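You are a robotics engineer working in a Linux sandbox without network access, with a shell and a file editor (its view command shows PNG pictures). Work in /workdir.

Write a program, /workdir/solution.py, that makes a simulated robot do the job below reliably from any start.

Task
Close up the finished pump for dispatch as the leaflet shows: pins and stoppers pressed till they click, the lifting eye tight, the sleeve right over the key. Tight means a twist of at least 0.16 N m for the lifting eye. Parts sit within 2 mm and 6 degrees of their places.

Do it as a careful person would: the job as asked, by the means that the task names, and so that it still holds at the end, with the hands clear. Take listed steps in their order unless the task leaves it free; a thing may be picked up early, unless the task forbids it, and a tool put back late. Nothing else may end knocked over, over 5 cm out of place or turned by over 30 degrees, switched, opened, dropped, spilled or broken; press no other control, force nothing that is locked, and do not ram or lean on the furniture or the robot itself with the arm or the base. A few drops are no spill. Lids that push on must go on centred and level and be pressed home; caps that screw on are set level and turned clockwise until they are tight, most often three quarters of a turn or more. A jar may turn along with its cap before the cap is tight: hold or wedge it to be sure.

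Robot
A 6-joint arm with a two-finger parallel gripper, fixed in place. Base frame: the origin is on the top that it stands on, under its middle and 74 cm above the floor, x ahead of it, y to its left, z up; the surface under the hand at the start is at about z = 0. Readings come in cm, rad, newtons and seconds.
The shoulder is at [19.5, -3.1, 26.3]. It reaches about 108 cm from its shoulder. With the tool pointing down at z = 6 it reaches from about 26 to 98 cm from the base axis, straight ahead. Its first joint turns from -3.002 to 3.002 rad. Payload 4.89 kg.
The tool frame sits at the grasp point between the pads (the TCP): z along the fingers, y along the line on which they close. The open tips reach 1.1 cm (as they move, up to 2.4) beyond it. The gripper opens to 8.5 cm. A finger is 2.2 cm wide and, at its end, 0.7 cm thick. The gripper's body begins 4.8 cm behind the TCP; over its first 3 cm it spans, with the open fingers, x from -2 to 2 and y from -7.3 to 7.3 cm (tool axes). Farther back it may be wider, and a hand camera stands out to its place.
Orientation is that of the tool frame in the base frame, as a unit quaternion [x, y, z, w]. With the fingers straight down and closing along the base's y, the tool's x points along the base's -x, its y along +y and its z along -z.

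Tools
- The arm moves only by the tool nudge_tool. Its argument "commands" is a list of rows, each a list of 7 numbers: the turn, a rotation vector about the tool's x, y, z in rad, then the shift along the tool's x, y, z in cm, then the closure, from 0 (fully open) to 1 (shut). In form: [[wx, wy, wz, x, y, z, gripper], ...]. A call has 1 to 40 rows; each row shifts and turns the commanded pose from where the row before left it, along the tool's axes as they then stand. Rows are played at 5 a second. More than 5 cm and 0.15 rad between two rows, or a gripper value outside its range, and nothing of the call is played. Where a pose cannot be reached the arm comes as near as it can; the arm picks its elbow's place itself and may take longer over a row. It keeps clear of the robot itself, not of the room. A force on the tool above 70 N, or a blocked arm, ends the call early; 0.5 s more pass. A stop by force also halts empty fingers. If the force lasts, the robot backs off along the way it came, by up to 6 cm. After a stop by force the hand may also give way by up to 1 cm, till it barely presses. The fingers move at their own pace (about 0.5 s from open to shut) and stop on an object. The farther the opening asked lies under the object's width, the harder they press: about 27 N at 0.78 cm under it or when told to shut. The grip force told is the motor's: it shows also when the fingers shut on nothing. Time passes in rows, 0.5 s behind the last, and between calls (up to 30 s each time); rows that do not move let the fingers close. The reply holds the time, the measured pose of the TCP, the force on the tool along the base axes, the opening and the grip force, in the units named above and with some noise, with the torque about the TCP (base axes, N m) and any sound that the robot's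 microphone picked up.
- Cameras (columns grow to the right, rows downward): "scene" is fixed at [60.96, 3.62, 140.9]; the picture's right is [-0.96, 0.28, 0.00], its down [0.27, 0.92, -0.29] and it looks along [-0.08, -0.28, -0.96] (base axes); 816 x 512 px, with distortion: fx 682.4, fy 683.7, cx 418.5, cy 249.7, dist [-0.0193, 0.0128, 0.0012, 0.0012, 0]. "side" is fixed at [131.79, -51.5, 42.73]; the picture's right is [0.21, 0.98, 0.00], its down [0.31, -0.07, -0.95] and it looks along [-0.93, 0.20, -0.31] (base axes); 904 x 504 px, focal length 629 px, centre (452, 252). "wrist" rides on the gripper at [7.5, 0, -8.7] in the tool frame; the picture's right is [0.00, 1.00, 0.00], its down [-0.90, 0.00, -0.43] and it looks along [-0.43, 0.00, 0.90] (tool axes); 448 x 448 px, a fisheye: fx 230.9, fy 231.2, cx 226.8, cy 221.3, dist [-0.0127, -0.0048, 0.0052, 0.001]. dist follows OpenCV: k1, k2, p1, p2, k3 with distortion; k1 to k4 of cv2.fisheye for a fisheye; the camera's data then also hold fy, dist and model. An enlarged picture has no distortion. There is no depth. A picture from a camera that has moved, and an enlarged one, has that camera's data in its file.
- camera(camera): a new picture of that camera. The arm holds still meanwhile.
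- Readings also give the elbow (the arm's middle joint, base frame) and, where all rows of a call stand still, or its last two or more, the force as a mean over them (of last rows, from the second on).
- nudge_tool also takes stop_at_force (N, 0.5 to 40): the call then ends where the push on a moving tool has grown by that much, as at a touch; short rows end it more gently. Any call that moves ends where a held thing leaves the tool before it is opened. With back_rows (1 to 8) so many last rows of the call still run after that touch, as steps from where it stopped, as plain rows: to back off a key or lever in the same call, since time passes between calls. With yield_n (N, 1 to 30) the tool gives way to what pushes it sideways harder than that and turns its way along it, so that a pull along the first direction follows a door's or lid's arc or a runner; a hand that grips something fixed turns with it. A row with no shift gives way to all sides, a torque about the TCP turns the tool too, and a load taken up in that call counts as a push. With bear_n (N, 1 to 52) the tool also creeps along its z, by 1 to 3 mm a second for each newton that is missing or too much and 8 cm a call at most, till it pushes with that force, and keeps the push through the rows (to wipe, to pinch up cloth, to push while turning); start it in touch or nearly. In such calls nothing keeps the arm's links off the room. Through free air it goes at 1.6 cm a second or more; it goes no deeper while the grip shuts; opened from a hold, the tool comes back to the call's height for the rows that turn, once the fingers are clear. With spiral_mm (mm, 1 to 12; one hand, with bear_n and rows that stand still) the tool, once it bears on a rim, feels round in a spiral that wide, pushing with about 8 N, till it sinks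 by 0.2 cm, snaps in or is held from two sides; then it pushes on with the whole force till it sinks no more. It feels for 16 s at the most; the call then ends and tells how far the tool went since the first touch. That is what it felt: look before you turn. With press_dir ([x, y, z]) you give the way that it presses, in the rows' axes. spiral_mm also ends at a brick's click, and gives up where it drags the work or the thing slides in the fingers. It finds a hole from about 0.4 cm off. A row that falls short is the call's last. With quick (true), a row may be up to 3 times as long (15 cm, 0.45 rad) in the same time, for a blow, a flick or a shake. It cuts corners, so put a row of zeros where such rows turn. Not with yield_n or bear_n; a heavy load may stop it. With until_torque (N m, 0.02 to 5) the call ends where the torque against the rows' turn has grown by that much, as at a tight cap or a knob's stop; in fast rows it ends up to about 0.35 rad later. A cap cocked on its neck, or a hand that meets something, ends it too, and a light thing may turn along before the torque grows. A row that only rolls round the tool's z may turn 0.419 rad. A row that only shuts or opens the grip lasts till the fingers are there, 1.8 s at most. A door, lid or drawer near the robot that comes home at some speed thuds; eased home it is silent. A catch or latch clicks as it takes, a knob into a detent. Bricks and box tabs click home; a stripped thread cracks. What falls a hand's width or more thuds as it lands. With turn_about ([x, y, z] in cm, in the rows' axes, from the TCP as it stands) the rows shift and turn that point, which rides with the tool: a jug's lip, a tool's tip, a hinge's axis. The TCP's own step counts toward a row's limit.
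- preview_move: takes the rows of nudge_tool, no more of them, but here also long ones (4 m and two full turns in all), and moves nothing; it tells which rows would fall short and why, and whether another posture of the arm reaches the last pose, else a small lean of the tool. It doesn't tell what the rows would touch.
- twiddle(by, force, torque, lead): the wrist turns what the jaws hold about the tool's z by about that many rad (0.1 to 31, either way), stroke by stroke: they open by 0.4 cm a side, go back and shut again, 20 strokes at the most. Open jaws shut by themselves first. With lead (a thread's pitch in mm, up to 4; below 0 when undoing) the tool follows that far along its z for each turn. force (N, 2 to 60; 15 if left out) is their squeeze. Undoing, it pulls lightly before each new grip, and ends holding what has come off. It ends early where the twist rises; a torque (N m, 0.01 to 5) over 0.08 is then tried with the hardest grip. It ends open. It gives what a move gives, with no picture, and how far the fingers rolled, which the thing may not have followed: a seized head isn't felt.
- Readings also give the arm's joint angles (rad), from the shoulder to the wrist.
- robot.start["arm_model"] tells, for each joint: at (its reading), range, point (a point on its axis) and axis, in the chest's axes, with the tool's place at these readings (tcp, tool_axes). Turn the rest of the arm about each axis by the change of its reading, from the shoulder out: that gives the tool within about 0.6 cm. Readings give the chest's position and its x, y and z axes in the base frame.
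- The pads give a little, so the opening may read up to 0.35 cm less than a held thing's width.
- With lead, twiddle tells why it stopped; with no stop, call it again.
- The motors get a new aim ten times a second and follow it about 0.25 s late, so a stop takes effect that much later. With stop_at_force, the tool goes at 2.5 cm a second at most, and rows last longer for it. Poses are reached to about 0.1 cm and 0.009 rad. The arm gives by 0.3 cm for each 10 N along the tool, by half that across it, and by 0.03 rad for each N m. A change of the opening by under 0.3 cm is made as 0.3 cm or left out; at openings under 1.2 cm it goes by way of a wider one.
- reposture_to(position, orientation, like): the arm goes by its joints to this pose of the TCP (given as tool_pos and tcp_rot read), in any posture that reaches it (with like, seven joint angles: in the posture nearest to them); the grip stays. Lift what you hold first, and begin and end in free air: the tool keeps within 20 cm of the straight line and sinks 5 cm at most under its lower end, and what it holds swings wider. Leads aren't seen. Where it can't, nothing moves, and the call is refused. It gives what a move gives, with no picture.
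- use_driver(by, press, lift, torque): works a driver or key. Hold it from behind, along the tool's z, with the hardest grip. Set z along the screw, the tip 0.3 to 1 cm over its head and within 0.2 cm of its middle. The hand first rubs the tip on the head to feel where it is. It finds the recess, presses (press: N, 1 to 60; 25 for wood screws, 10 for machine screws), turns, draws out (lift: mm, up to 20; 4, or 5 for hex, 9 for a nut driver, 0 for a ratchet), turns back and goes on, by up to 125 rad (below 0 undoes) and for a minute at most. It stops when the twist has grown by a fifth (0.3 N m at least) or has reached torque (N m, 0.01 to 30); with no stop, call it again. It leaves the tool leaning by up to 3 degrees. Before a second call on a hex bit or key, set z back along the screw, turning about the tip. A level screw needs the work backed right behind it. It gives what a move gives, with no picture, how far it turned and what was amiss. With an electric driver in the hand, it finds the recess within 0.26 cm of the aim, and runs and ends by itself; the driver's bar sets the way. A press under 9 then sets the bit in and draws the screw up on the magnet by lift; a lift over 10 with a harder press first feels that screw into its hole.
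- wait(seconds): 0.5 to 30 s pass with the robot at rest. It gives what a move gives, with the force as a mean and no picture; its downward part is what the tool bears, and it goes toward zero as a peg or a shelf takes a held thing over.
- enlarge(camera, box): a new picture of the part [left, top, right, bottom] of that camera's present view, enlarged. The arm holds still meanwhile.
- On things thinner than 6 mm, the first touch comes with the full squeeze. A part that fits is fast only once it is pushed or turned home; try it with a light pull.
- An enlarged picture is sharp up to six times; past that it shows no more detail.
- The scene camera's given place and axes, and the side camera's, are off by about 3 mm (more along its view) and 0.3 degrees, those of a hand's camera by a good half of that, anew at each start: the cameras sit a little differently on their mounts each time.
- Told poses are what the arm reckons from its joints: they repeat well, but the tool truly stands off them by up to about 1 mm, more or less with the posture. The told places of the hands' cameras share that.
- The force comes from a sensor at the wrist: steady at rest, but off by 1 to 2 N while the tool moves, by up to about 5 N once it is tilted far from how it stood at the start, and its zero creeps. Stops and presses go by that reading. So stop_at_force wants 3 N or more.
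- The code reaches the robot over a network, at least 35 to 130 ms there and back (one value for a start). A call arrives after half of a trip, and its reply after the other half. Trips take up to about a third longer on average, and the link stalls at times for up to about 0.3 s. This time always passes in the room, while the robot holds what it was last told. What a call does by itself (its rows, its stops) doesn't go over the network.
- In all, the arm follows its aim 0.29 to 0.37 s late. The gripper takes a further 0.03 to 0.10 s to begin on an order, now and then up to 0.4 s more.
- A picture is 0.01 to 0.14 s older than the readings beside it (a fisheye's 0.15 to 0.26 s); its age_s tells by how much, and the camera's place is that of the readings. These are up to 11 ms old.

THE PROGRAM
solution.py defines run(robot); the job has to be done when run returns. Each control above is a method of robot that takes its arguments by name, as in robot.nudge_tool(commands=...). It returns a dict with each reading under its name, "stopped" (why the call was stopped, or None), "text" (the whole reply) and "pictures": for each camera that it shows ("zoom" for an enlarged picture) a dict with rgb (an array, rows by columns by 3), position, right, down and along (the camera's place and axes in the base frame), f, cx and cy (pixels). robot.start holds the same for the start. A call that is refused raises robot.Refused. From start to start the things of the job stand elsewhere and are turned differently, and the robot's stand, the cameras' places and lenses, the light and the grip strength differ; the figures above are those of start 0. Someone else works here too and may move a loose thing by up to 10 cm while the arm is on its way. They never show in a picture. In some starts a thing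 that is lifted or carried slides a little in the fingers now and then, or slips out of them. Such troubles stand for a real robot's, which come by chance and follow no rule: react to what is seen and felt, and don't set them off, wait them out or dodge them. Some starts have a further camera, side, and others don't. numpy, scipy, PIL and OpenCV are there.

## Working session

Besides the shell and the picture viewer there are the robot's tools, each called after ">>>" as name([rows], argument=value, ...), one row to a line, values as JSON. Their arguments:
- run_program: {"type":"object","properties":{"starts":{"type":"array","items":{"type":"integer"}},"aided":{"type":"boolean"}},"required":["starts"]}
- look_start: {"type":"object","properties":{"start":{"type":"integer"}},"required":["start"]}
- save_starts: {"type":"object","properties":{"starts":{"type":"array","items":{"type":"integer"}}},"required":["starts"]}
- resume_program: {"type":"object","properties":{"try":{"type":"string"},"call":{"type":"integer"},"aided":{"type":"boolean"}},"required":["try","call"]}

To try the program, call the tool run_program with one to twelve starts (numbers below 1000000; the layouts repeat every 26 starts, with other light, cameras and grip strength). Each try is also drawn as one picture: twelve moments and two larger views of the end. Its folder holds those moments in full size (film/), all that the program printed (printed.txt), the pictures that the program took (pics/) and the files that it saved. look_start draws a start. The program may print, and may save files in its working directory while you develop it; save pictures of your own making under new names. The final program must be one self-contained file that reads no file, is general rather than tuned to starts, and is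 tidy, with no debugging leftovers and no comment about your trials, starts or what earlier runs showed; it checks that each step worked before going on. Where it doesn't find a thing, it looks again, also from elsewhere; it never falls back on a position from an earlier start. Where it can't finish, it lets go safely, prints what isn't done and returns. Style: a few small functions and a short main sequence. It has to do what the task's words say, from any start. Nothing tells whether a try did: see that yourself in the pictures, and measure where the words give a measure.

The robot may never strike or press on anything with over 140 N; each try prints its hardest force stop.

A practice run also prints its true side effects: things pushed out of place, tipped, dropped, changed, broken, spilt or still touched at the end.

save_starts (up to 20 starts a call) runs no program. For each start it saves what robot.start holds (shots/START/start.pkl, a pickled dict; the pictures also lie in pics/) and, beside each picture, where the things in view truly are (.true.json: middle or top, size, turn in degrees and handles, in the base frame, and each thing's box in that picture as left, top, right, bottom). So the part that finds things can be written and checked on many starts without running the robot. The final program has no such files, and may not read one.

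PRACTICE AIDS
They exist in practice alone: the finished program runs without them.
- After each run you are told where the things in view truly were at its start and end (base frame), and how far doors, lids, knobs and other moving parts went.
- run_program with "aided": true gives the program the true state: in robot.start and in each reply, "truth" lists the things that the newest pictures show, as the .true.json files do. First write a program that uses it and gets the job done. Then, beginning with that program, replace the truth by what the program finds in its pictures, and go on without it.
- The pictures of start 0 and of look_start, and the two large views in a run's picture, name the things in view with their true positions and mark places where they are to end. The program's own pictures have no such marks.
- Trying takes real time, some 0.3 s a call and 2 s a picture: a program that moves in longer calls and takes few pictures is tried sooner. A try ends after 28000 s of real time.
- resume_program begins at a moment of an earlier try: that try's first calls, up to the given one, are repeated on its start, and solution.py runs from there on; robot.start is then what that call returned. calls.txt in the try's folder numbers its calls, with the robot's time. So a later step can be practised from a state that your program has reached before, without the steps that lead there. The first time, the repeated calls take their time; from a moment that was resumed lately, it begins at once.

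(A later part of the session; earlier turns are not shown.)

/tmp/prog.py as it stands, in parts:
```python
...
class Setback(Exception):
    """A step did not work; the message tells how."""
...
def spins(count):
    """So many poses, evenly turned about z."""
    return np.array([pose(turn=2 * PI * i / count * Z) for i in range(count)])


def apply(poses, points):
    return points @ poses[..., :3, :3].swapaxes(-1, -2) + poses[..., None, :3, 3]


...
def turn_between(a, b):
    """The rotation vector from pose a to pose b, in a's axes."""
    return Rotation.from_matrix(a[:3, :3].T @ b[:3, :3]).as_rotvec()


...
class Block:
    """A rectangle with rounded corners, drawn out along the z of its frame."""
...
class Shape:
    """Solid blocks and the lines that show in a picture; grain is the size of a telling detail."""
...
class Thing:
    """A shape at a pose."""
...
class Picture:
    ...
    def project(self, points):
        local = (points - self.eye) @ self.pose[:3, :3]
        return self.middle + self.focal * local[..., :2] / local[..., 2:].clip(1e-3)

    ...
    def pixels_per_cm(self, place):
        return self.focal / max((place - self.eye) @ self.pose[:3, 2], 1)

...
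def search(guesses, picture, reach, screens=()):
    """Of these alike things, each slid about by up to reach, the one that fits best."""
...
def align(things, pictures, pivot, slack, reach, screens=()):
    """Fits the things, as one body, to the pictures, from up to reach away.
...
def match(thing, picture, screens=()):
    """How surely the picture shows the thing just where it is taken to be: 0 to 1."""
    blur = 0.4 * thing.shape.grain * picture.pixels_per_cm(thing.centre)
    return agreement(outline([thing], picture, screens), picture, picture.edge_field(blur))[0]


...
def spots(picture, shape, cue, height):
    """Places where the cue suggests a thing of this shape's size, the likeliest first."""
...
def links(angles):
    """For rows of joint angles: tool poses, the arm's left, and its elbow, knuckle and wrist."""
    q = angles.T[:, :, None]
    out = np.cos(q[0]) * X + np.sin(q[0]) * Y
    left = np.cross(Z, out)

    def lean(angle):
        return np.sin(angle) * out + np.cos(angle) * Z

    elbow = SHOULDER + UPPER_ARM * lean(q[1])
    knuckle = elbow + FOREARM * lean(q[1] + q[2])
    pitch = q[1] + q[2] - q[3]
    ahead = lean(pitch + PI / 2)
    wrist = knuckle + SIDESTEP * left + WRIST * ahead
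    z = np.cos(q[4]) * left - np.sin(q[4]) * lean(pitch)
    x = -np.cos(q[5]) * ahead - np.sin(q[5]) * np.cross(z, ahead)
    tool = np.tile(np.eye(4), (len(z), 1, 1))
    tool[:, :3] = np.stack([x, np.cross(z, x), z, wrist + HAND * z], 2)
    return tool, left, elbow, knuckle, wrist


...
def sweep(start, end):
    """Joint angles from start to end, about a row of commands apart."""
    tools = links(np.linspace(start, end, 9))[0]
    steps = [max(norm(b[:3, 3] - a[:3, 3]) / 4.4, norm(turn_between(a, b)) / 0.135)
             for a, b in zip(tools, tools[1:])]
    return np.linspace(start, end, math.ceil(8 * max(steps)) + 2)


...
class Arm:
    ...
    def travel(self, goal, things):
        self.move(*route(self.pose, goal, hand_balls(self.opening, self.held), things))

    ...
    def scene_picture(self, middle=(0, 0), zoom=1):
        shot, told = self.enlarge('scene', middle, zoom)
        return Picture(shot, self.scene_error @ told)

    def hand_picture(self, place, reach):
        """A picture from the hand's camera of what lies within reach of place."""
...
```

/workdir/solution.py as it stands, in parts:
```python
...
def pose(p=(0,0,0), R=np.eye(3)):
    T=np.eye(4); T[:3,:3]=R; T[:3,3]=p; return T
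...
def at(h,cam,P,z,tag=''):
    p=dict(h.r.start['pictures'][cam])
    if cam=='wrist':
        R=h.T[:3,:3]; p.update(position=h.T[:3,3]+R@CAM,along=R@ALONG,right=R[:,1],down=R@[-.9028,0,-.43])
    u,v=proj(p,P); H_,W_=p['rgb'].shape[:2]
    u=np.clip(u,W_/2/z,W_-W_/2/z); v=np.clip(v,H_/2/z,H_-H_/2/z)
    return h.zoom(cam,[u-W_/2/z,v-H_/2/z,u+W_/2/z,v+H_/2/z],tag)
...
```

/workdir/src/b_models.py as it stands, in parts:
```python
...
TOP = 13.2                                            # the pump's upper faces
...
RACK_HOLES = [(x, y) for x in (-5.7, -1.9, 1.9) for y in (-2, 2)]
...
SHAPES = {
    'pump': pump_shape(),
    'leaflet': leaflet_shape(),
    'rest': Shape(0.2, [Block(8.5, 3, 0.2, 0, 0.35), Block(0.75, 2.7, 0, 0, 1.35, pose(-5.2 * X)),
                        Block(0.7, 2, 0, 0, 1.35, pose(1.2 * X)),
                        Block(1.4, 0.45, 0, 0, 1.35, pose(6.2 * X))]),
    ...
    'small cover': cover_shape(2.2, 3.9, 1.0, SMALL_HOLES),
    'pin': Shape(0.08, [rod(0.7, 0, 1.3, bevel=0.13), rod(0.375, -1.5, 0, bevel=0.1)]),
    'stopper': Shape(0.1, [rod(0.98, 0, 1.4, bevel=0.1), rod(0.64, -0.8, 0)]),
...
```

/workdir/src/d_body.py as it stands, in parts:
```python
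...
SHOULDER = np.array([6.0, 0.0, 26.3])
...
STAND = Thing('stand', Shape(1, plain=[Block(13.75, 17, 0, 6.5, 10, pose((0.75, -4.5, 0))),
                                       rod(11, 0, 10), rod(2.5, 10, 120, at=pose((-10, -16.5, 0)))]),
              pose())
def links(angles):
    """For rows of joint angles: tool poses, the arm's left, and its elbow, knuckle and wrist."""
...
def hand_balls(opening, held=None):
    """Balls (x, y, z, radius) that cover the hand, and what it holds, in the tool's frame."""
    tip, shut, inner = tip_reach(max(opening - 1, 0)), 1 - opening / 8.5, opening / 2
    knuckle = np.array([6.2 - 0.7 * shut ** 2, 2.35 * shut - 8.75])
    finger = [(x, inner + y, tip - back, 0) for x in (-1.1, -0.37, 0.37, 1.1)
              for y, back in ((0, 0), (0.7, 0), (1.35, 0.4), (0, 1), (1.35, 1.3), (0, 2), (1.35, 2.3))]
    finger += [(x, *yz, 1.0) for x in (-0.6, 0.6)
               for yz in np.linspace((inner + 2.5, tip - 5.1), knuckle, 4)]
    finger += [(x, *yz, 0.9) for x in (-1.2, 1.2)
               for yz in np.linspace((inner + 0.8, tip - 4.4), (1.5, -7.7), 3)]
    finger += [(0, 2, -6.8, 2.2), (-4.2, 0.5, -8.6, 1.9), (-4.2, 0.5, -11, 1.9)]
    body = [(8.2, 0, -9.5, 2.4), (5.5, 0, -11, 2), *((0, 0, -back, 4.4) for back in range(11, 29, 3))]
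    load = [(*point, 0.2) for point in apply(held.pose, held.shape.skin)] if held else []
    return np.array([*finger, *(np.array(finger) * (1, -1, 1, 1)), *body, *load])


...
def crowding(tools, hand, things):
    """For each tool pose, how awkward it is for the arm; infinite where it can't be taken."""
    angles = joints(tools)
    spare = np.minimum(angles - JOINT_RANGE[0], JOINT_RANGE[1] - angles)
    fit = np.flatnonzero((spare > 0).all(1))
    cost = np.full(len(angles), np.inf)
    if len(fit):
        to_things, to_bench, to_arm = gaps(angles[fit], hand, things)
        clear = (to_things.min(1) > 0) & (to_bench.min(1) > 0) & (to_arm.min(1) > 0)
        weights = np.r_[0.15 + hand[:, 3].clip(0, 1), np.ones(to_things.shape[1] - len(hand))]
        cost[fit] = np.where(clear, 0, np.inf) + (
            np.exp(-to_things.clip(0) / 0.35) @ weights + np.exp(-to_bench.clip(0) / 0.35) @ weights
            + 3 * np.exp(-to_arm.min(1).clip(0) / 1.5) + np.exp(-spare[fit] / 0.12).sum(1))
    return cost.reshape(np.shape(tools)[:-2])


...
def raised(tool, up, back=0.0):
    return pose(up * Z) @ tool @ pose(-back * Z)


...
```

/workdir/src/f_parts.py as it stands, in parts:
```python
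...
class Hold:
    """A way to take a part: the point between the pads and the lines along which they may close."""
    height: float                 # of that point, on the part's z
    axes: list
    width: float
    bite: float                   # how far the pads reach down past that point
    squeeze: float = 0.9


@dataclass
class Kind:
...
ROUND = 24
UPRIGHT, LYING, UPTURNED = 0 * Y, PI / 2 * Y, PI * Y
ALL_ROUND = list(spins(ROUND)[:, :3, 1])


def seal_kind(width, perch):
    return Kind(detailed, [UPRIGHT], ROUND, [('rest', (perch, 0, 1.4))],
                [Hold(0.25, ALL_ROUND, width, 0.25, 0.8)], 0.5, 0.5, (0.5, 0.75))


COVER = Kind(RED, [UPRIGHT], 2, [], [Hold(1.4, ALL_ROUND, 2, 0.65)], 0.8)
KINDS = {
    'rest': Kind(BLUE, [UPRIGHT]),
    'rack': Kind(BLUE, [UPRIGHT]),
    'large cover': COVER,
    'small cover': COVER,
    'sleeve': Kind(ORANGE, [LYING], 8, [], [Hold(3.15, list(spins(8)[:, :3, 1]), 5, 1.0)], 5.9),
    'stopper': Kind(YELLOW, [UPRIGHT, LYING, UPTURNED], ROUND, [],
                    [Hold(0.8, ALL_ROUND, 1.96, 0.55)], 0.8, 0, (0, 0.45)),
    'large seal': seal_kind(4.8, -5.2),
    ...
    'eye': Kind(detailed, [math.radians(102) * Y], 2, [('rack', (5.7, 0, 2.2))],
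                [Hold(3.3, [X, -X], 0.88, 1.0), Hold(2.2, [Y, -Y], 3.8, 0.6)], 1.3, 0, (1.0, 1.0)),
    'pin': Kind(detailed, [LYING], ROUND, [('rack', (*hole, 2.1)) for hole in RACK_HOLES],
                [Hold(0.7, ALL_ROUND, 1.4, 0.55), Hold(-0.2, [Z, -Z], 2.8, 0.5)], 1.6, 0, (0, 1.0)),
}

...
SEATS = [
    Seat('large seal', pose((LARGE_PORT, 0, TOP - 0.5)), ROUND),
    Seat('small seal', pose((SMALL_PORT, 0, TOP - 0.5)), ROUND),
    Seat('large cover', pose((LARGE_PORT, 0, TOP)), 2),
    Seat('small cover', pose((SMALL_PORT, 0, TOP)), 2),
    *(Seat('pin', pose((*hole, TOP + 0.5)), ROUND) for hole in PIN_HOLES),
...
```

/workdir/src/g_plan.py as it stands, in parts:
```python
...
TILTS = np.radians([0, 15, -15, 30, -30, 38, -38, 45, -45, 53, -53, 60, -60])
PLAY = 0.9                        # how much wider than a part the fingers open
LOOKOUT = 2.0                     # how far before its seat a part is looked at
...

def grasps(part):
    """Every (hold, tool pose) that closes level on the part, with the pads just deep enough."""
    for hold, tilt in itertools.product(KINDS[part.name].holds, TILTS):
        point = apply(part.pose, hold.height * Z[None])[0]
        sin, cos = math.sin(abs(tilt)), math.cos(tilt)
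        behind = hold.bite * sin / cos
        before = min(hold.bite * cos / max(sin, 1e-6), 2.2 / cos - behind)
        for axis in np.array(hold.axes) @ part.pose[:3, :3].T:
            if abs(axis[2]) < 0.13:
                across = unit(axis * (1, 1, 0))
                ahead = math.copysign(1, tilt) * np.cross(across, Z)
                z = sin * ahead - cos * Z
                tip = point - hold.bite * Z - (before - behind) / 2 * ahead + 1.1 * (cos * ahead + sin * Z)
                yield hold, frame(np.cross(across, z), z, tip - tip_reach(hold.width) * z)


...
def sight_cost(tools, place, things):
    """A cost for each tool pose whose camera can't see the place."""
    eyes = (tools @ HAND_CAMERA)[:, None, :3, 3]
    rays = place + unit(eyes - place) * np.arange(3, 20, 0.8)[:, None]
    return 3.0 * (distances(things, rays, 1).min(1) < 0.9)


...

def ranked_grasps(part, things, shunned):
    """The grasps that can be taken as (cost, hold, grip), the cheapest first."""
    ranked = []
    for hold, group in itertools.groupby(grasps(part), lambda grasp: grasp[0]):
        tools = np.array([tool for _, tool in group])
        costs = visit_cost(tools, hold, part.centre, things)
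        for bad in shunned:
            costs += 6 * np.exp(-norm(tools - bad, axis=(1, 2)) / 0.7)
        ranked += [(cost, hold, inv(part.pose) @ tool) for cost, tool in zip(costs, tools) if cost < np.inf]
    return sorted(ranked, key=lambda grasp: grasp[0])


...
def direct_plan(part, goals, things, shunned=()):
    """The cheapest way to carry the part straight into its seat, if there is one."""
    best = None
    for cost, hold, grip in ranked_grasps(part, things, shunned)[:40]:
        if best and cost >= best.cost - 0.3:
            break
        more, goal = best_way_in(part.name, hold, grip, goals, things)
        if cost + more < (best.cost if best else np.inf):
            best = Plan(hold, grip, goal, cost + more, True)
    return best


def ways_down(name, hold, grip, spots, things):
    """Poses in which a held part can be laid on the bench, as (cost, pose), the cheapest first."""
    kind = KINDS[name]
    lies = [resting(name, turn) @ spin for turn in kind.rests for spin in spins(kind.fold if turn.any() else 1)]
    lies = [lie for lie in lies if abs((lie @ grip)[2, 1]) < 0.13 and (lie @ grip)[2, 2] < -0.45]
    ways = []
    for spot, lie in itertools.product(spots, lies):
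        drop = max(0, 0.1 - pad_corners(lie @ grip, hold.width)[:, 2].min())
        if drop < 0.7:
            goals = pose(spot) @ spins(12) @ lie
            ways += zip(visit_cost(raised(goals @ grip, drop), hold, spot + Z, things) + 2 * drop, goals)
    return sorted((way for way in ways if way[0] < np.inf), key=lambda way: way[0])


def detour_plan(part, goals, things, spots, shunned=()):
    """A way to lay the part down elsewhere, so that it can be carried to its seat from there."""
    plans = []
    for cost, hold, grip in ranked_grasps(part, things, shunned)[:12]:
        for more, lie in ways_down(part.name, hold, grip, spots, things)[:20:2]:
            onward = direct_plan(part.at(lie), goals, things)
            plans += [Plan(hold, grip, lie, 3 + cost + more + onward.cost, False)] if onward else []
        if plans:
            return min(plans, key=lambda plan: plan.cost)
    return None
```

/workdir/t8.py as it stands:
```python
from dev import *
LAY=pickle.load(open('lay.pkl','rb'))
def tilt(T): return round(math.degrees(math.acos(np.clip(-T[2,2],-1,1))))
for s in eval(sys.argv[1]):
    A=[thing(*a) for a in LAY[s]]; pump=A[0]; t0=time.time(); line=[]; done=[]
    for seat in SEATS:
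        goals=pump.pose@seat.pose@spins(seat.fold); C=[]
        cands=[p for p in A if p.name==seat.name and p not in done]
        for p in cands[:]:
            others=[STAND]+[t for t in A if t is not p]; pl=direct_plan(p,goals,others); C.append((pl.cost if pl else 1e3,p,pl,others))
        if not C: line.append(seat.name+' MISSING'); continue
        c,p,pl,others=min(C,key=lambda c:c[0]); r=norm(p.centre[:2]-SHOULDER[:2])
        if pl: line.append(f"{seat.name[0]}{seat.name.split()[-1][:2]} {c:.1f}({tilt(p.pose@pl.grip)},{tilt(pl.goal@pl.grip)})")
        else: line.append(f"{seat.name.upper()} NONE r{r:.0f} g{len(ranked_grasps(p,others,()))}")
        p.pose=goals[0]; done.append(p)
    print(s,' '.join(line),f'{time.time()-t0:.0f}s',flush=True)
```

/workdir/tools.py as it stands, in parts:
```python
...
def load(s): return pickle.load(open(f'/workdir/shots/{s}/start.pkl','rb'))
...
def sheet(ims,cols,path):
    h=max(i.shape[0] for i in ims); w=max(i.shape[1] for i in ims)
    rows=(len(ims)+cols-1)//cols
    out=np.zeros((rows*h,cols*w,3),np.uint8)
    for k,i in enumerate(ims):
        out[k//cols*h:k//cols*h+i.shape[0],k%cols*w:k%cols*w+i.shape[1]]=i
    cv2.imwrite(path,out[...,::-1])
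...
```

```bash
cd /workdir; python - <<'E'
import re
p='src/d_body.py'; s=open(p).read()
s=s.replace("""    finger = [(x, inner + y, tip - back, 0) for x in (-1.1, -0.37, 0.37, 1.1)
""","""    finger = [(x, inner + y, tip - back, 0.02 * (back >= 1)) for x in (-1.1, -0.37, 0.37, 1.1)
""")
s=s.replace("""        weights = np.r_[0.15 + hand[:, 3].clip(0, 1), np.ones(to_things.shape[1] - len(hand))]
        cost[fit] = np.where(clear, 0, np.inf) + (
            np.exp(-to_things.clip(0) / 0.35) @ weights + np.exp(-to_bench.clip(0) / 0.35) @ weights
""","""        bulk = np.r_[hand[:, 3].clip(0, 1), np.ones(to_things.shape[1] - len(hand))]
        cost[fit] = np.where(clear, 0, np.inf) + (
            np.exp(-to_things.clip(0) / 0.35) @ bulk ** 0.5 + np.exp(-to_bench.clip(0) / 0.35) @ bulk
""")
open(p,'w').write(s)

p='src/b_models.py'; s=open(p).read()
s=s.replace("rod(0.7, 0, 1.3, bevel=0.13), rod(0.375, -1.5, 0, bevel=0.1)","rod(0.7, 0, 1.15, bevel=0.13), rod(0.375, -1.65, 0, bevel=0.1)")
open(p,'w').write(s)

p='src/f_parts.py'; s=open(p).read()
s=s.replace("""    squeeze: float = 0.9
""","""    squeeze: float = 0.9
    firm: bool = True             # false if it only serves to bring the part within better reach
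""")
s=s.replace("""ALL_ROUND = list(spins(ROUND)[:, :3, 1])

""","""ALL_ROUND = list(spins(ROUND)[:, :3, 1])


def slanted(axes, degrees):
    \"\"\"These axes, raised and lowered toward the part's z.\"\"\"
    angle = math.radians(degrees)
    return [math.cos(angle) * axis + side * math.sin(angle) * Z for axis in axes for side in (-1, 1)]

""")
s=s.replace("""    'sleeve': Kind(ORANGE, [LYING], 8, [], [Hold(3.15, list(spins(8)[:, :3, 1]), 5, 1.0)], 5.9),
""","""    'sleeve': Kind(ORANGE, [LYING], 8, [],
                   [Hold(3.15, ALL_ROUND[::3], 5, 1.0), Hold(3.15, [Z, -Z], 6.3, 0.5, firm=False)], 5.9),
""")
s=s.replace("""                [Hold(3.3, [X, -X], 0.88, 1.0), Hold(2.2, [Y, -Y], 3.8, 0.6)], 1.3, 0, (1.0, 1.0)),
    'pin': Kind(detailed, [LYING], ROUND, [('rack', (*hole, 2.1)) for hole in RACK_HOLES],
                [Hold(0.7, ALL_ROUND, 1.4, 0.55), Hold(-0.2, [Z, -Z], 2.8, 0.5)], 1.6, 0, (0, 1.0)),
""","""                [Hold(3.3, [X, -X], 0.88, 1.0), Hold(2.2, [Y, -Y], 3.8, 0.6),
                 Hold(2.2, slanted([Y, -Y], 25), 3.8, 0.6, firm=False),
                 Hold(1.4, [Z, -Z, *slanted([Y, -Y], 70)], 5.3, 0.6, firm=False)], 1.3, 0, (1.0, 1.0)),
    'pin': Kind(detailed, [LYING], ROUND, [('rack', (*hole, 2.2)) for hole in RACK_HOLES],
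                [Hold(0.6, ALL_ROUND, 1.4, 0.5), Hold(0.6, slanted(ALL_ROUND, 22), 1.6, 0.5, firm=False),
                 Hold(-0.25, [Z, -Z, *slanted(ALL_ROUND, 70)], 2.85, 0.5, firm=False)], 1.65, 0, (0, 1.0)),
""")
open(p,'w').write(s)

p='src/g_plan.py'; s=open(p).read()
s=s.replace("""            if abs(axis[2]) < 0.13:
""","""            if abs(axis[2]) < LEVEL:
""").replace("""abs((lie @ grip)[2, 1]) < 0.13""","""abs((lie @ grip)[2, 1]) < LEVEL""")
s=s.replace("""PLAY = 0.9 ""","""LEVEL = 0.22                      # how far from level the fingers may close
PLAY = 0.9 """)
s=s.replace("""def grasps(part):
    \"\"\"Every (hold, tool pose) that closes level on the part, with the pads just deep enough.\"\"\"
    for hold, tilt in itertools.product(KINDS[part.name].holds, TILTS):
""","""def grasps(part, holds):
    \"\"\"Every (hold, tool pose) that closes level on the part, with the pads just deep enough.\"\"\"
    for hold, tilt in itertools.product(holds, TILTS):
""")
s=s.replace("""        for axis in np.array(hold.axes) @ part.pose[:3, :3].T:
            if abs(axis[2]) < LEVEL:
""","""        axes = np.array(hold.axes) @ part.pose[:3, :3].T
        for axis in axes:
            if abs(axis[2]) < min(LEVEL, abs(axes[:, 2]).min() + 0.05):
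""")
s=s.replace("""def ranked_grasps(part, things, shunned):
""","""def ranked_grasps(part, holds, things, shunned):
""").replace("itertools.groupby(grasps(part), ","itertools.groupby(grasps(part, holds), ")
s=s.replace("""    best = None
    for cost, hold, grip in ranked_grasps(part, things, shunned)[:40]:
""","""    best, holds = None, [hold for hold in KINDS[part.name].holds if hold.firm]
    for cost, hold, grip in ranked_grasps(part, holds, things, shunned)[:40]:
""")
s=s.replace("ranked_grasps(part, things, shunned)[:12]","ranked_grasps(part, KINDS[part.name].holds, things, shunned)[:12]")
open(p,'w').write(s)
E
cat > src/h_find.py <<'E'


# ---------------------------------------------------------------- finding things

WANTED = ['rest', 'rack', *(seat.name for seat in SEATS)]
SURE = 0.5                        # the least match that counts as a sighting
WORK_AREA = 55                    # how far from the pump things are looked for


@dataclass
class Bench:
    """What is known to stand on the bench."""
    pump: Thing
    fixed: list = field(default_factory=list)
    loose: list = field(default_factory=list)
    fitted: list = field(default_factory=list)        # parts in their seats, in the pump's frame
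    ground: list = field(default_factory=list)        # places where the bench has borne something

    def assembly(self):
        return [self.pump, *(part.at(self.pump.pose @ part.pose) for part in self.fitted)]

    def things(self, but=None):
        return [STAND, *self.assembly(), *self.fixed, *(t for t in self.loose if t is not but)]


def best_of(guesses, picture, reach, screens=()):
    """The best of these guesses, slid and turned on its support to fit the picture: (match, thing)."""
    thing = search(guesses, picture, reach, screens)
    near = 3 * thing.shape.grain
    motion = align([thing], [picture], pose(thing.centre), [near, near, 0.01, 0, 0, 0.1], near, screens)[0]
    thing = thing.at(motion @ thing.pose)
    return match(thing, picture, screens), thing


def bearing(place):
    return math.atan2(place[1] - SHOULDER[1], place[0] - SHOULDER[0])


def stand_by(arm, angle, things):
    """Takes the hand high up, toward this bearing."""
    arm.travel(links(np.array([[np.clip(angle, -2.6, 2.6), 0, 1.5, 1.5, PI / 2, 0]]))[0][0], things)


def find_pump(arm):
    shape, ahead = SHAPES['pump'], bearing(arm.pose[:3, 3])
    for swing in (0, 1, -1):
        if swing:
            stand_by(arm, ahead + swing, [STAND])
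        picture = arm.scene_picture()
        for spot in spots(picture, shape, detailed, TOP)[:8]:
            guesses = [Thing('pump', shape, pose(spot * (1, 1, 0)) @ spin) for spin in spins(90)]
            score, pump = best_of(guesses, picture, 7)
            if score > SURE:
                return pump
    raise Setback('the pump is not in sight')


def viewpoints(place, back, things, tilts=(0, 0.4, -0.4, 0.8)):
    """Tool poses that point at the place from so far back, and the cost of each."""
    tools = np.array([pose(place) @ spins(12) @ pose(turn=(PI + tilt) * Y) @ pose(-back * Z) for tilt in tilts])
    tools = tools.reshape(-1, 4, 4)
    costs = crowding(tools, hand_balls(8.5), things) + crowding(raised(tools, -3), hand_balls(8.5), things)
    return tools, costs + sight_cost(tools, place, things) + 2 + 2 * tools[:, 2, 2]
E
cat > build.sh <<'E'
#!/bin/bash
# build.sh [extra files]: concatenates the modules (and development extras) into solution.py
cd /workdir; cat src/[a-w]_*.py "$@" > solution.py; python -m py_compile solution.py && wc -l solution.py
E
chmod +x build.sh
mkdir -p x; cat > x/log.py <<'E'


import pickle, time, traceback
class Logged:
    def __init__(s, robot):
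        s._r, s.start, s.Refused, s.log, s.t = robot, robot.start, robot.Refused, [('start', {}, s.pack(robot.start))], 0
    def pack(s, reply):
        out = {k: v for k, v in reply.items() if k != 'pictures'}; out['pictures'] = {}
        for k, p in (reply.get('pictures') or {}).items():
            out['pictures'][k] = {**{a: b for a, b in p.items() if a != 'rgb'}, 'png': cv2.imencode('.png', p['rgb'], [cv2.IMWRITE_PNG_COMPRESSION, 1])[1]}
        return out
    def __getattr__(s, name):
        def call(**kw):
            reply = getattr(s._r, name)(**kw); s.log.append((name, kw, s.pack(reply))); return reply
        return call
NOTES = []
def note(*a, **k):
    NOTES.append((len(ROBOT.log) - 1, a, k)); print(f'[{len(ROBOT.log) - 1}]', *[np.round(x, 3) if isinstance(x, (float, np.ndarray)) else x for x in a])
def plain(x):
    if isinstance(x, Thing): return ('thing', x.name, x.pose)
    if isinstance(x, (list, tuple)): return [plain(y) for y in x]
    if isinstance(x, dict): return {k: plain(v) for k, v in x.items()}
    return x
_run = run
def run(robot):
    global ROBOT
    np.set_printoptions(precision=3, suppress=True, linewidth=200)
    ROBOT = Logged(robot); t0 = time.process_time()
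    try:
        _run(ROBOT)
    except Exception:
        print(traceback.format_exc())
    finally:
        pickle.dump((ROBOT.log, plain(NOTES)), open('log.pkl', 'wb')); print('calls', len(ROBOT.log), 'cpu', round(time.process_time() - t0))
E
cat > x/e1.py <<'E'


def run(robot):
    arm = Arm(robot)
    pump = find_pump(arm); bench = Bench(pump)
    note('pump', pump.pose[:3, 3], pump=pump)
    for side in (1.3, -1.3):
        stand_by(arm, bearing(pump.centre) + side, bench.things())
        whole = arm.scene_picture(); note('whole', side)
        zoom = 12 / whole.pixels_per_cm(pump.centre)
        for x in (-24, 24):
            for y in (-9, 9):
                arm.scene_picture(whole.project(pump.centre + pump.pose[:3, 0] * x) + (0, y * 12 / zoom), zoom); note('tile', side)
    bench.fixed = [Thing('leaflet', Shape(1, plain=[Block(35, 18, 0, 0, 27)]), pump.pose @ pose(30 * Y))]
    used = []
    for x, back, tilts in ((2, 20, (0,)), (-5, 9, (0,)), (8, 9, (0,)), (-5, 10, (0.5, -0.5)), (8, 10, (0.5, -0.5)), (1, 8, (0,)), (-9, 9, (0,))):
        place = apply(pump.pose, np.array([(x, 0, TOP)]))[0]
        tools, costs = viewpoints(place, back, bench.things(), tilts)
        for old in used:
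            costs += 2 * np.exp(-norm(tools[:, :3, :3] - old[:3, :3], axis=(1, 2)) ** 2)
        used.append(tools[costs.argmin()])
        arm.travel(used[-1], bench.things())
        arm.hand_picture(place, 0.45 * (back + 9)); note('cal', costs.min(), (inv(used[-1]) @ arm.pose)[:3, 3], turn_between(used[-1], arm.pose), tool=arm.pose)
E
./build.sh x/e1.py x/log.py; export OPENBLAS_NUM_THREADS=1; sed -i 's/ranked_grasps(p,others,())/ranked_grasps(p,KINDS[p.name].holds,others,())/' t8.py; python lay.py; python t8.py "range(0,6)"
```

```text
1026 solution.py
[19, 19, 19, 19, 19, 19, 19, 19, 19, 19, 19, 19, 19, 19, 19, 19, 19, 19, 19, 19, 19, 19, 19, 19, 19, 19]
0 lse 0.7(0,0) sse 0.7(0,0) lco 0.3(0,0) sco 0.3(0,0) ppi 0.6(15,15) ppi 1.0(30,30) ppi 1.1(30,30) ppi 2.7(53,37) ppi 6.7(15,75) PIN NONE r30 g61 sst 0.4(0,0) sst 1.3(15,15) eey 4.7(45,58) kke 0.4(0,0) ssl 4.4(0,0) 7s
1 lse 0.7(0,0) sse 0.7(0,0) lco 1.1(30,30) sco 0.5(15,15) ppi 0.5(0,0) ppi 2.7(53,37) ppi 3.4(0,90) PIN NONE r80 g0 PIN NONE r69 g29 PIN NONE r66 g30 sst 0.4(0,0) sst 0.4(0,0) eey 2.6(38,64) kke 0.5(0,0) SLEEVE NONE r25 g11 5s
2 lse 0.8(0,0) sse 0.7(0,0) lco 0.3(0,0) sco 0.3(0,0) ppi 0.6(15,15) ppi 0.6(15,15) ppi 0.8(15,15) ppi 0.8(15,15) ppi 3.5(53,37) PIN NONE r37 g48 sst 0.4(0,0) sst 0.5(15,15) EYE NONE r24 g8 kke 0.4(0,0) ssl 4.4(0,0) 5s
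3 lse 0.8(0,0) sse 0.7(0,0) lco 0.9(30,30) sco 0.3(0,0) ppi 0.5(0,0) ppi 2.1(53,37) ppi 2.3(15,75) ppi 4.9(15,75) ppi 3.2(15,75) PIN NONE r93 g33 sst 0.4(0,0) sst 0.4(0,0) eey 2.5(45,58) kke 0.4(0,0) ssl 5.0(15,15) 4s
4 lse 0.7(0,0) sse 0.7(0,0) lco 0.3(0,0) sco 0.3(0,0) ppi 0.6(15,15) ppi 0.7(15,15) PIN NONE r37 g7 PIN NONE r20 g3 PIN NONE r37 g4 PIN NONE r24 g19 sst 0.6(15,15) sst 0.7(15,15) EYE NONE r15 g9 kke 0.4(0,0) ssl 3.5(15,15) 4s
5 lse 0.7(0,0) sse 0.7(0,0) lco 1.3(38,38) sco 0.5(15,15) ppi 0.5(0,0) ppi 0.5(0,0) ppi 0.5(0,0) ppi 0.5(0,0) ppi 2.2(53,37) ppi 3.3(15,75) sst 0.4(0,0) sst 0.4(0,0) EYE NONE r93 g20 kke 0.6(0,0) SLEEVE NONE r29 g13 6s
```

>>> run_program(starts=[0,10])

```text
start 0: the program ran to its end; ended at 19 s after 10 calls; force stops 0; side effects: none; picture: runs/011_start0/film.png
truly, at the start (base frame, cm): large port seal middle [59.2, -38.2, 1.7], turned 134.0 degrees; large port cover middle [59.0, -59.5, 1.5], turned -29.0 degrees; small port seal middle [54.8, -33.6, 1.7], turned 134.0 degrees; small port cover middle [70.4, -52.3, 1.5], turned -124.0 degrees; shaft key middle [51.4, -30.0, 1.9], turned 134.0 degrees; shaft sleeve middle [69.7, -63.5, 2.5], turned 92.0 degrees; push pin middle [33.2, -15.5, 1.9], turned 120.0 degrees; push pin middle [44.4, -22.5, 0.7], turned 177.0 degrees; push pin middle [29.3, -9.0, 1.9], turned 120.0 degrees; push pin middle [30.3, -25.6, 0.7], turned -105.0 degrees; push pin middle [24.1, -24.1, 0.7], turned -118.0 degrees; push pin middle [25.9, -11.0, 1.9], turned 120.0 degrees; dust stopper middle [20.9, -42.5, 1.1], turned 18.0 degrees; dust stopper middle [28.0, -29.0, 1.1], turned -142.0 degrees; lifting eye middle [21.8, -1.8, 0.9], turned 16.0 degrees; leaflet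 middle [23.4, -65.5, 13.3], turned 139.0 degrees
truly, at the end (base frame, cm): large port seal middle [59.2, -38.2, 1.7], turned 134.0 degrees; large port cover middle [59.0, -59.5, 1.5], turned -29.0 degrees; small port seal middle [54.8, -33.6, 1.7], turned 134.0 degrees; small port cover middle [70.4, -52.3, 1.5], turned -124.0 degrees; shaft key middle [51.4, -30.0, 1.9], turned 134.0 degrees; shaft sleeve middle [69.7, -63.5, 2.5], turned 92.0 degrees; push pin middle [33.2, -15.5, 1.9], turned 120.0 degrees; push pin middle [44.4, -22.5, 0.7], turned 177.0 degrees; push pin middle [29.3, -9.0, 1.9], turned 120.0 degrees; push pin middle [30.3, -25.6, 0.7], turned -105.0 degrees; push pin middle [24.1, -24.1, 0.7], turned -118.0 degrees; push pin middle [25.9, -11.0, 1.9], turned 120.0 degrees; dust stopper middle [20.9, -42.5, 1.1], turned 18.0 degrees; dust stopper middle [28.0, -29.0, 1.1], turned -142.0 degrees; lifting eye middle [21.8, -1.8, 0.9], turned 16.0 degrees
[1] pump [ 42.289 -42.938   0.001]
[5] whole 1.3
[6] tile 1.3
[7] tile 1.3
[8] tile 1.3
[9] tile 1.3
Traceback (most recent call last):
  File "solution.py", line 1022, in run
    _run(ROBOT)
    ~~~~^^^^^^^
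  File "solution.py", line 977, in run
    stand_by(arm, bearing(pump.centre) + side, bench.things())
    ~~~~~~~~^^^^^^^^^^^^^^^^^^^^^^^^^^^^^^^^^^^^^^^^^^^^^^^^^^
  File "solution.py", line 947, in stand_by
    arm.travel(links(np.array([[np.clip(angle, -2.6, 2.6), 0, 1.5, 1.5, PI / 2, 0]]))[0][0], things)
    ~~~~~~~~~~^^^^^^^^^^^^^^^^^^^^^^^^^^^^^^^^^^^^^^^^^^^^^^^^^^^^^^^^^^^^^^^^^^^^^^^^^^^^^^^^^^^^^^
  File "solution.py", line 655, in travel
    self.move(*route(self.pose, goal, hand_balls(self.opening, self.held), things))
    ~~~~~~~~~^^^^^^^^^^^^^^^^^^^^^^^^^^^^^^^^^^^^^^^^^^^^^^^^^^^^^^^^^^^^^^^^^^^^^^
  File "solution.py", line 649, in move
    raise Setback(f'the arm was stopped: {self.stopped or "out of reach"}')
<run_path>.Setback: the arm was stopped: out of reach

calls 11 cpu 2

start 10: the program ran to its end; ended at 21 s after 9 calls; force stops 0; side effects: none; picture: runs/011_start10/film.png
truly, at the start (base frame, cm): large port seal middle [46.8, -12.9, 1.7], turned 6.0 degrees; large port cover middle [21.1, -2.2, 1.5], turned -97.0 degrees; small port seal middle [53.1, -12.3, 1.7], turned 6.0 degrees; small port cover middle [31.6, -12.4, 1.5], turned 22.0 degrees; shaft key middle [58.1, -11.8, 1.9], turned 6.0 degrees; shaft sleeve middle [32.5, 4.7, 2.5], turned -54.0 degrees; push pin middle [67.4, -14.5, 0.7], turned -135.0 degrees; push pin middle [72.7, -8.3, 0.7], turned 176.0 degrees; push pin middle [72.9, -17.5, 0.7], turned 160.0 degrees; push pin middle [81.7, 1.3, 0.7], turned -146.0 degrees; push pin middle [66.9, -8.7, 0.7], turned 170.0 degrees; push pin middle [85.4, -7.5, 1.9], turned 0.0 degrees; dust stopper middle [78.9, 7.5, 1.1], turned 5.0 degrees; dust stopper middle [83.1, 10.2, 1.1], turned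 -34.0 degrees; lifting eye middle [89.2, -16.0, 0.9], turned -177.0 degrees; finished pump middle [55.0, 0.5, 6.6], turned 0.0 degrees
truly, at the end (base frame, cm): large port seal middle [46.8, -12.9, 1.7], turned 6.0 degrees; large port cover middle [21.1, -2.2, 1.5], turned -97.0 degrees; small port seal middle [53.1, -12.3, 1.7], turned 6.0 degrees; small port cover middle [31.6, -12.4, 1.5], turned 22.0 degrees; shaft key middle [58.1, -11.8, 1.9], turned 6.0 degrees; shaft sleeve middle [32.5, 4.7, 2.5], turned -54.0 degrees; push pin middle [67.4, -14.5, 0.7], turned -135.0 degrees; push pin middle [72.7, -8.3, 0.7], turned 176.0 degrees; push pin middle [72.9, -17.5, 0.7], turned 160.0 degrees; push pin middle [81.7, 1.3, 0.7], turned -146.0 degrees; push pin middle [66.9, -8.7, 0.7], turned 170.0 degrees; push pin middle [85.4, -7.5, 1.9], turned 0.0 degrees; dust stopper middle [78.9, 7.5, 1.1], turned 5.0 degrees; dust stopper middle [83.1, 10.2, 1.1], turned -34.0 degrees; lifting eye middle [89.2, -16.0, 0.9], turned -177.0 degrees
Traceback (most recent call last):
  File "solution.py", line 1022, in run
    _run(ROBOT)
    ~~~~^^^^^^^
  File "solution.py", line 974, in run
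    pump = find_pump(arm); bench = Bench(pump)
  File "solution.py", line 961, in find_pump
    raise Setback('the pump is not in sight')
<run_path>.Setback: the pump is not in sight

calls 10 cpu 8
```

```bash
cd /workdir; export OPENBLAS_NUM_THREADS=1; cat >> dev.py <<'E'
def getlog(r,s):
    L,N=pickle.load(open(f'/workdir/runs/{int(r):03d}_start{s}/log.pkl','rb')); return L,N
def shot_of(entry,key='zoom'):
    s=dict(entry[2]['pictures'][key]); s['rgb']=cv2.imdecode(s.pop('png'),1); return s
def tpose(r): return pose(r['tool_pos'],Rotation.from_quat(r['tcp_rot']).as_rotvec())
def unplain(x):
    if isinstance(x,(list,tuple)) and len(x)==3 and isinstance(x[0],str) and x[0]=='thing': return Thing(x[1],SHAPES.get(x[1]),x[2])
    if isinstance(x,(list,tuple)): return [unplain(y) for y in x]
    if isinstance(x,dict): return {k:unplain(v) for k,v in x.items()}
    return x
E
cat > q.py <<'E'
from dev import *
for s in (0,10):
    L,N=getlog(11,s)
    for i,(n,kw,r) in enumerate(L):
        print(i,n,len(kw.get('commands',[])),kw.get('box',''),list(r['pictures']),r.get('stopped'),r.get('joint angles'),r.get('text','')[:230].replace('\n',' | '))
L,N=getlog(11,10)
sheet([shot_of(e)['rgb'] for e in L if e[0]=='enlarge'],2,'v/a.png')
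E
python q.py
```

```text
0 start 0  ['scene', 'wrist', 'side'] None [-1.792, -0.112, 0.0, 1.939, 1.827, 1.571, -1.794] t: 0.0 | tool_pos: [9.57, -45.06, 34.42] | tcp_rot: [0.0, 1.0, 0.0, 0.0] | ft_force: [0.0, 0.0, 0.0] | torque: [0.0, 0.0, 0.0] | gripper_width: 8.52 | gripper_force: 0.1 | joint angles: [-1.792, -0.112, 0.0, 1.939, 1.827, 1.571, -1.794] | elbow: 
1 enlarge 0 [0.0, 0.0, 816.0, 512.0] ['zoom'] None None 0.99 times; it has an f, cx and cy of its own
2 nudge_tool 29  [] None [0.433, 0.002, 0.0, 1.499, 1.501, 1.576, 0.003] t: 8.6 | tool_pos: [45.06, 32.71, 47.27] | tcp_rot: [-0.213, 0.977, -0.003, 0.0] | ft_force: [0.4, -0.2, 0.0] | torque: [0.04, 0.02, -0.02] | gripper_width: 8.52 | gripper_force: 0.1 | joint angles: [0.433, 0.002, 0.0, 1.499, 1.501, 1.576, 0.00
3 nudge_tool 2  [] None [0.429, -0.003, 0.0, 1.503, 1.506, 1.567, 0.0] t: 9.8 | tool_pos: [45.08, 32.68, 47.38] | tcp_rot: [-0.213, 0.977, 0.002, 0.002] | ft_force: [0.4, -0.4, -0.2] | torque: [0.05, 0.04, -0.02] | gripper_width: 8.52 | gripper_force: 0.0 | joint angles: [0.429, -0.003, 0.0, 1.503, 1.506, 1.567, 0
4 nudge_tool 2  [] None [0.429, 0.002, 0.0, 1.496, 1.491, 1.569, 0.0] t: 11.0 | tool_pos: [44.98, 32.65, 47.38] | tcp_rot: [-0.213, 0.977, 0.0, -0.003] | ft_force: [0.0, -0.4, 0.0] | torque: [0.06, 0.0, -0.03] | gripper_width: 8.52 | gripper_force: 0.0 | joint angles: [0.429, 0.002, 0.0, 1.496, 1.491, 1.569, 0.0]
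5 enlarge 0 [0.0, 0.0, 816.0, 512.0] ['zoom'] None None 0.99 times; it has an f, cx and cy of its own
6 enlarge 0 [183.647657996614, 15.00256243168306, 504.8917991472893, 216.56751374191072] ['zoom'] None None 2.52 times; it has an f, cx and cy of its own
7 enlarge 0 [183.647657996614, 100.03777626568537, 504.8917991472893, 301.60272757591304] ['zoom'] None None 2.53 times; it has an f, cx and cy of its own
8 enlarge 0 [384.1758049283765, 116.52093483881357, 705.4199460790519, 318.08588614904124] ['zoom'] None None 2.53 times; it has an f, cx and cy of its own
9 enlarge 0 [384.1758049283765, 201.55614867281588, 705.4199460790519, 403.12109998304356] ['zoom'] None None 2.53 times; it has an f, cx and cy of its own
10 nudge_tool 33  [] None [-2.0, 0.003, 0.0, 1.503, 1.503, 1.569, -0.002] t: 19.0 | tool_pos: [-2.26, -50.32, 47.1] | tcp_rot: [0.841, 0.541, 0.002, 0.0] | ft_force: [0.1, -0.3, -0.5] | torque: [0.04, -0.02, 0.0] | gripper_width: 8.52 | gripper_force: 0.0 | joint angles: [-2.0, 0.003, 0.0, 1.503, 1.503, 1.569, -0.002
0 start 0  ['scene', 'wrist', 'side'] None [-0.586, -0.131, 0.0, 1.808, 1.677, 1.569, -0.586] t: 0.0 | tool_pos: [49.61, -12.86, 40.03] | tcp_rot: [0.0, 1.0, 0.001, 0.0] | ft_force: [0.0, 0.0, 0.0] | torque: [0.0, 0.0, 0.0] | gripper_width: 8.52 | gripper_force: 0.0 | joint angles: [-0.586, -0.131, 0.0, 1.808, 1.677, 1.569, -0.586] | elbo
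1 enlarge 0 [0.0, 0.0, 816.0, 512.0] ['zoom'] None None 0.99 times; it has an f, cx and cy of its own
2 nudge_tool 18  [] None [0.712, 0.003, 0.0, 1.497, 1.497, 1.569, 0.0] t: 7.3 | tool_pos: [34.44, 42.33, 47.26] | tcp_rot: [-0.348, 0.937, 0.0, -0.002] | ft_force: [0.3, -0.2, -0.3] | torque: [0.05, 0.02, 0.02] | gripper_width: 8.52 | gripper_force: 0.0 | joint angles: [0.712, 0.003, 0.0, 1.497, 1.497, 1.569, 0.0]
3 nudge_tool 2  [] None [0.716, -0.002, 0.0, 1.503, 1.504, 1.576, 0.003] t: 8.5 | tool_pos: [34.36, 42.21, 47.39] | tcp_rot: [-0.349, 0.937, -0.002, 0.003] | ft_force: [0.0, 0.0, 0.5] | torque: [0.02, -0.01, 0.01] | gripper_width: 8.52 | gripper_force: 0.1 | joint angles: [0.716, -0.002, 0.0, 1.503, 1.504, 1.576, 0.
4 nudge_tool 2  [] None [0.712, -0.003, 0.0, 1.503, 1.504, 1.567, 0.0] t: 9.6 | tool_pos: [34.3, 42.28, 47.36] | tcp_rot: [-0.349, 0.937, 0.002, 0.001] | ft_force: [-0.2, -0.2, 0.5] | torque: [0.04, -0.03, 0.0] | gripper_width: 8.52 | gripper_force: 0.1 | joint angles: [0.712, -0.003, 0.0, 1.503, 1.504, 1.567, 0.0
5 enlarge 0 [0.0, 0.0, 816.0, 512.0] ['zoom'] None None 0.99 times; it has an f, cx and cy of its own
6 nudge_tool 27  [] None [-1.279, 0.005, 0.0, 1.487, 1.494, 1.578, 0.002] t: 18.1 | tool_pos: [32.83, -43.49, 47.64] | tcp_rot: [0.598, 0.802, -0.003, -0.001] | ft_force: [0.5, 0.7, 0.1] | torque: [-0.09, 0.06, 0.02] | gripper_width: 8.52 | gripper_force: 0.2 | joint angles: [-1.279, 0.005, 0.0, 1.487, 1.494, 1.578, 
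7 nudge_tool 2  [] None [-1.29, 0.002, 0.0, 1.496, 1.494, 1.567, 0.002] t: 19.3 | tool_pos: [32.59, -43.39, 47.43] | tcp_rot: [0.601, 0.799, 0.003, 0.0] | ft_force: [0.2, -0.1, 0.4] | torque: [0.02, 0.01, 0.0] | gripper_width: 8.52 | gripper_force: 0.1 | joint angles: [-1.29, 0.002, 0.0, 1.496, 1.494, 1.567, 0.002]
8 nudge_tool 2  [] None [-1.283, 0.0, 0.0, 1.501, 1.503, 1.576, 0.007] t: 20.4 | tool_pos: [32.69, -43.33, 47.3] | tcp_rot: [0.601, 0.799, -0.002, -0.002] | ft_force: [-0.2, 0.1, 0.8] | torque: [-0.01, -0.04, 0.01] | gripper_width: 8.52 | gripper_force: 0.1 | joint angles: [-1.283, 0.0, 0.0, 1.501, 1.503, 1.576, 0
9 enlarge 0 [0.0, 0.0, 816.0, 512.0] ['zoom'] None None 0.99 times; it has an f, cx and cy of its own
```

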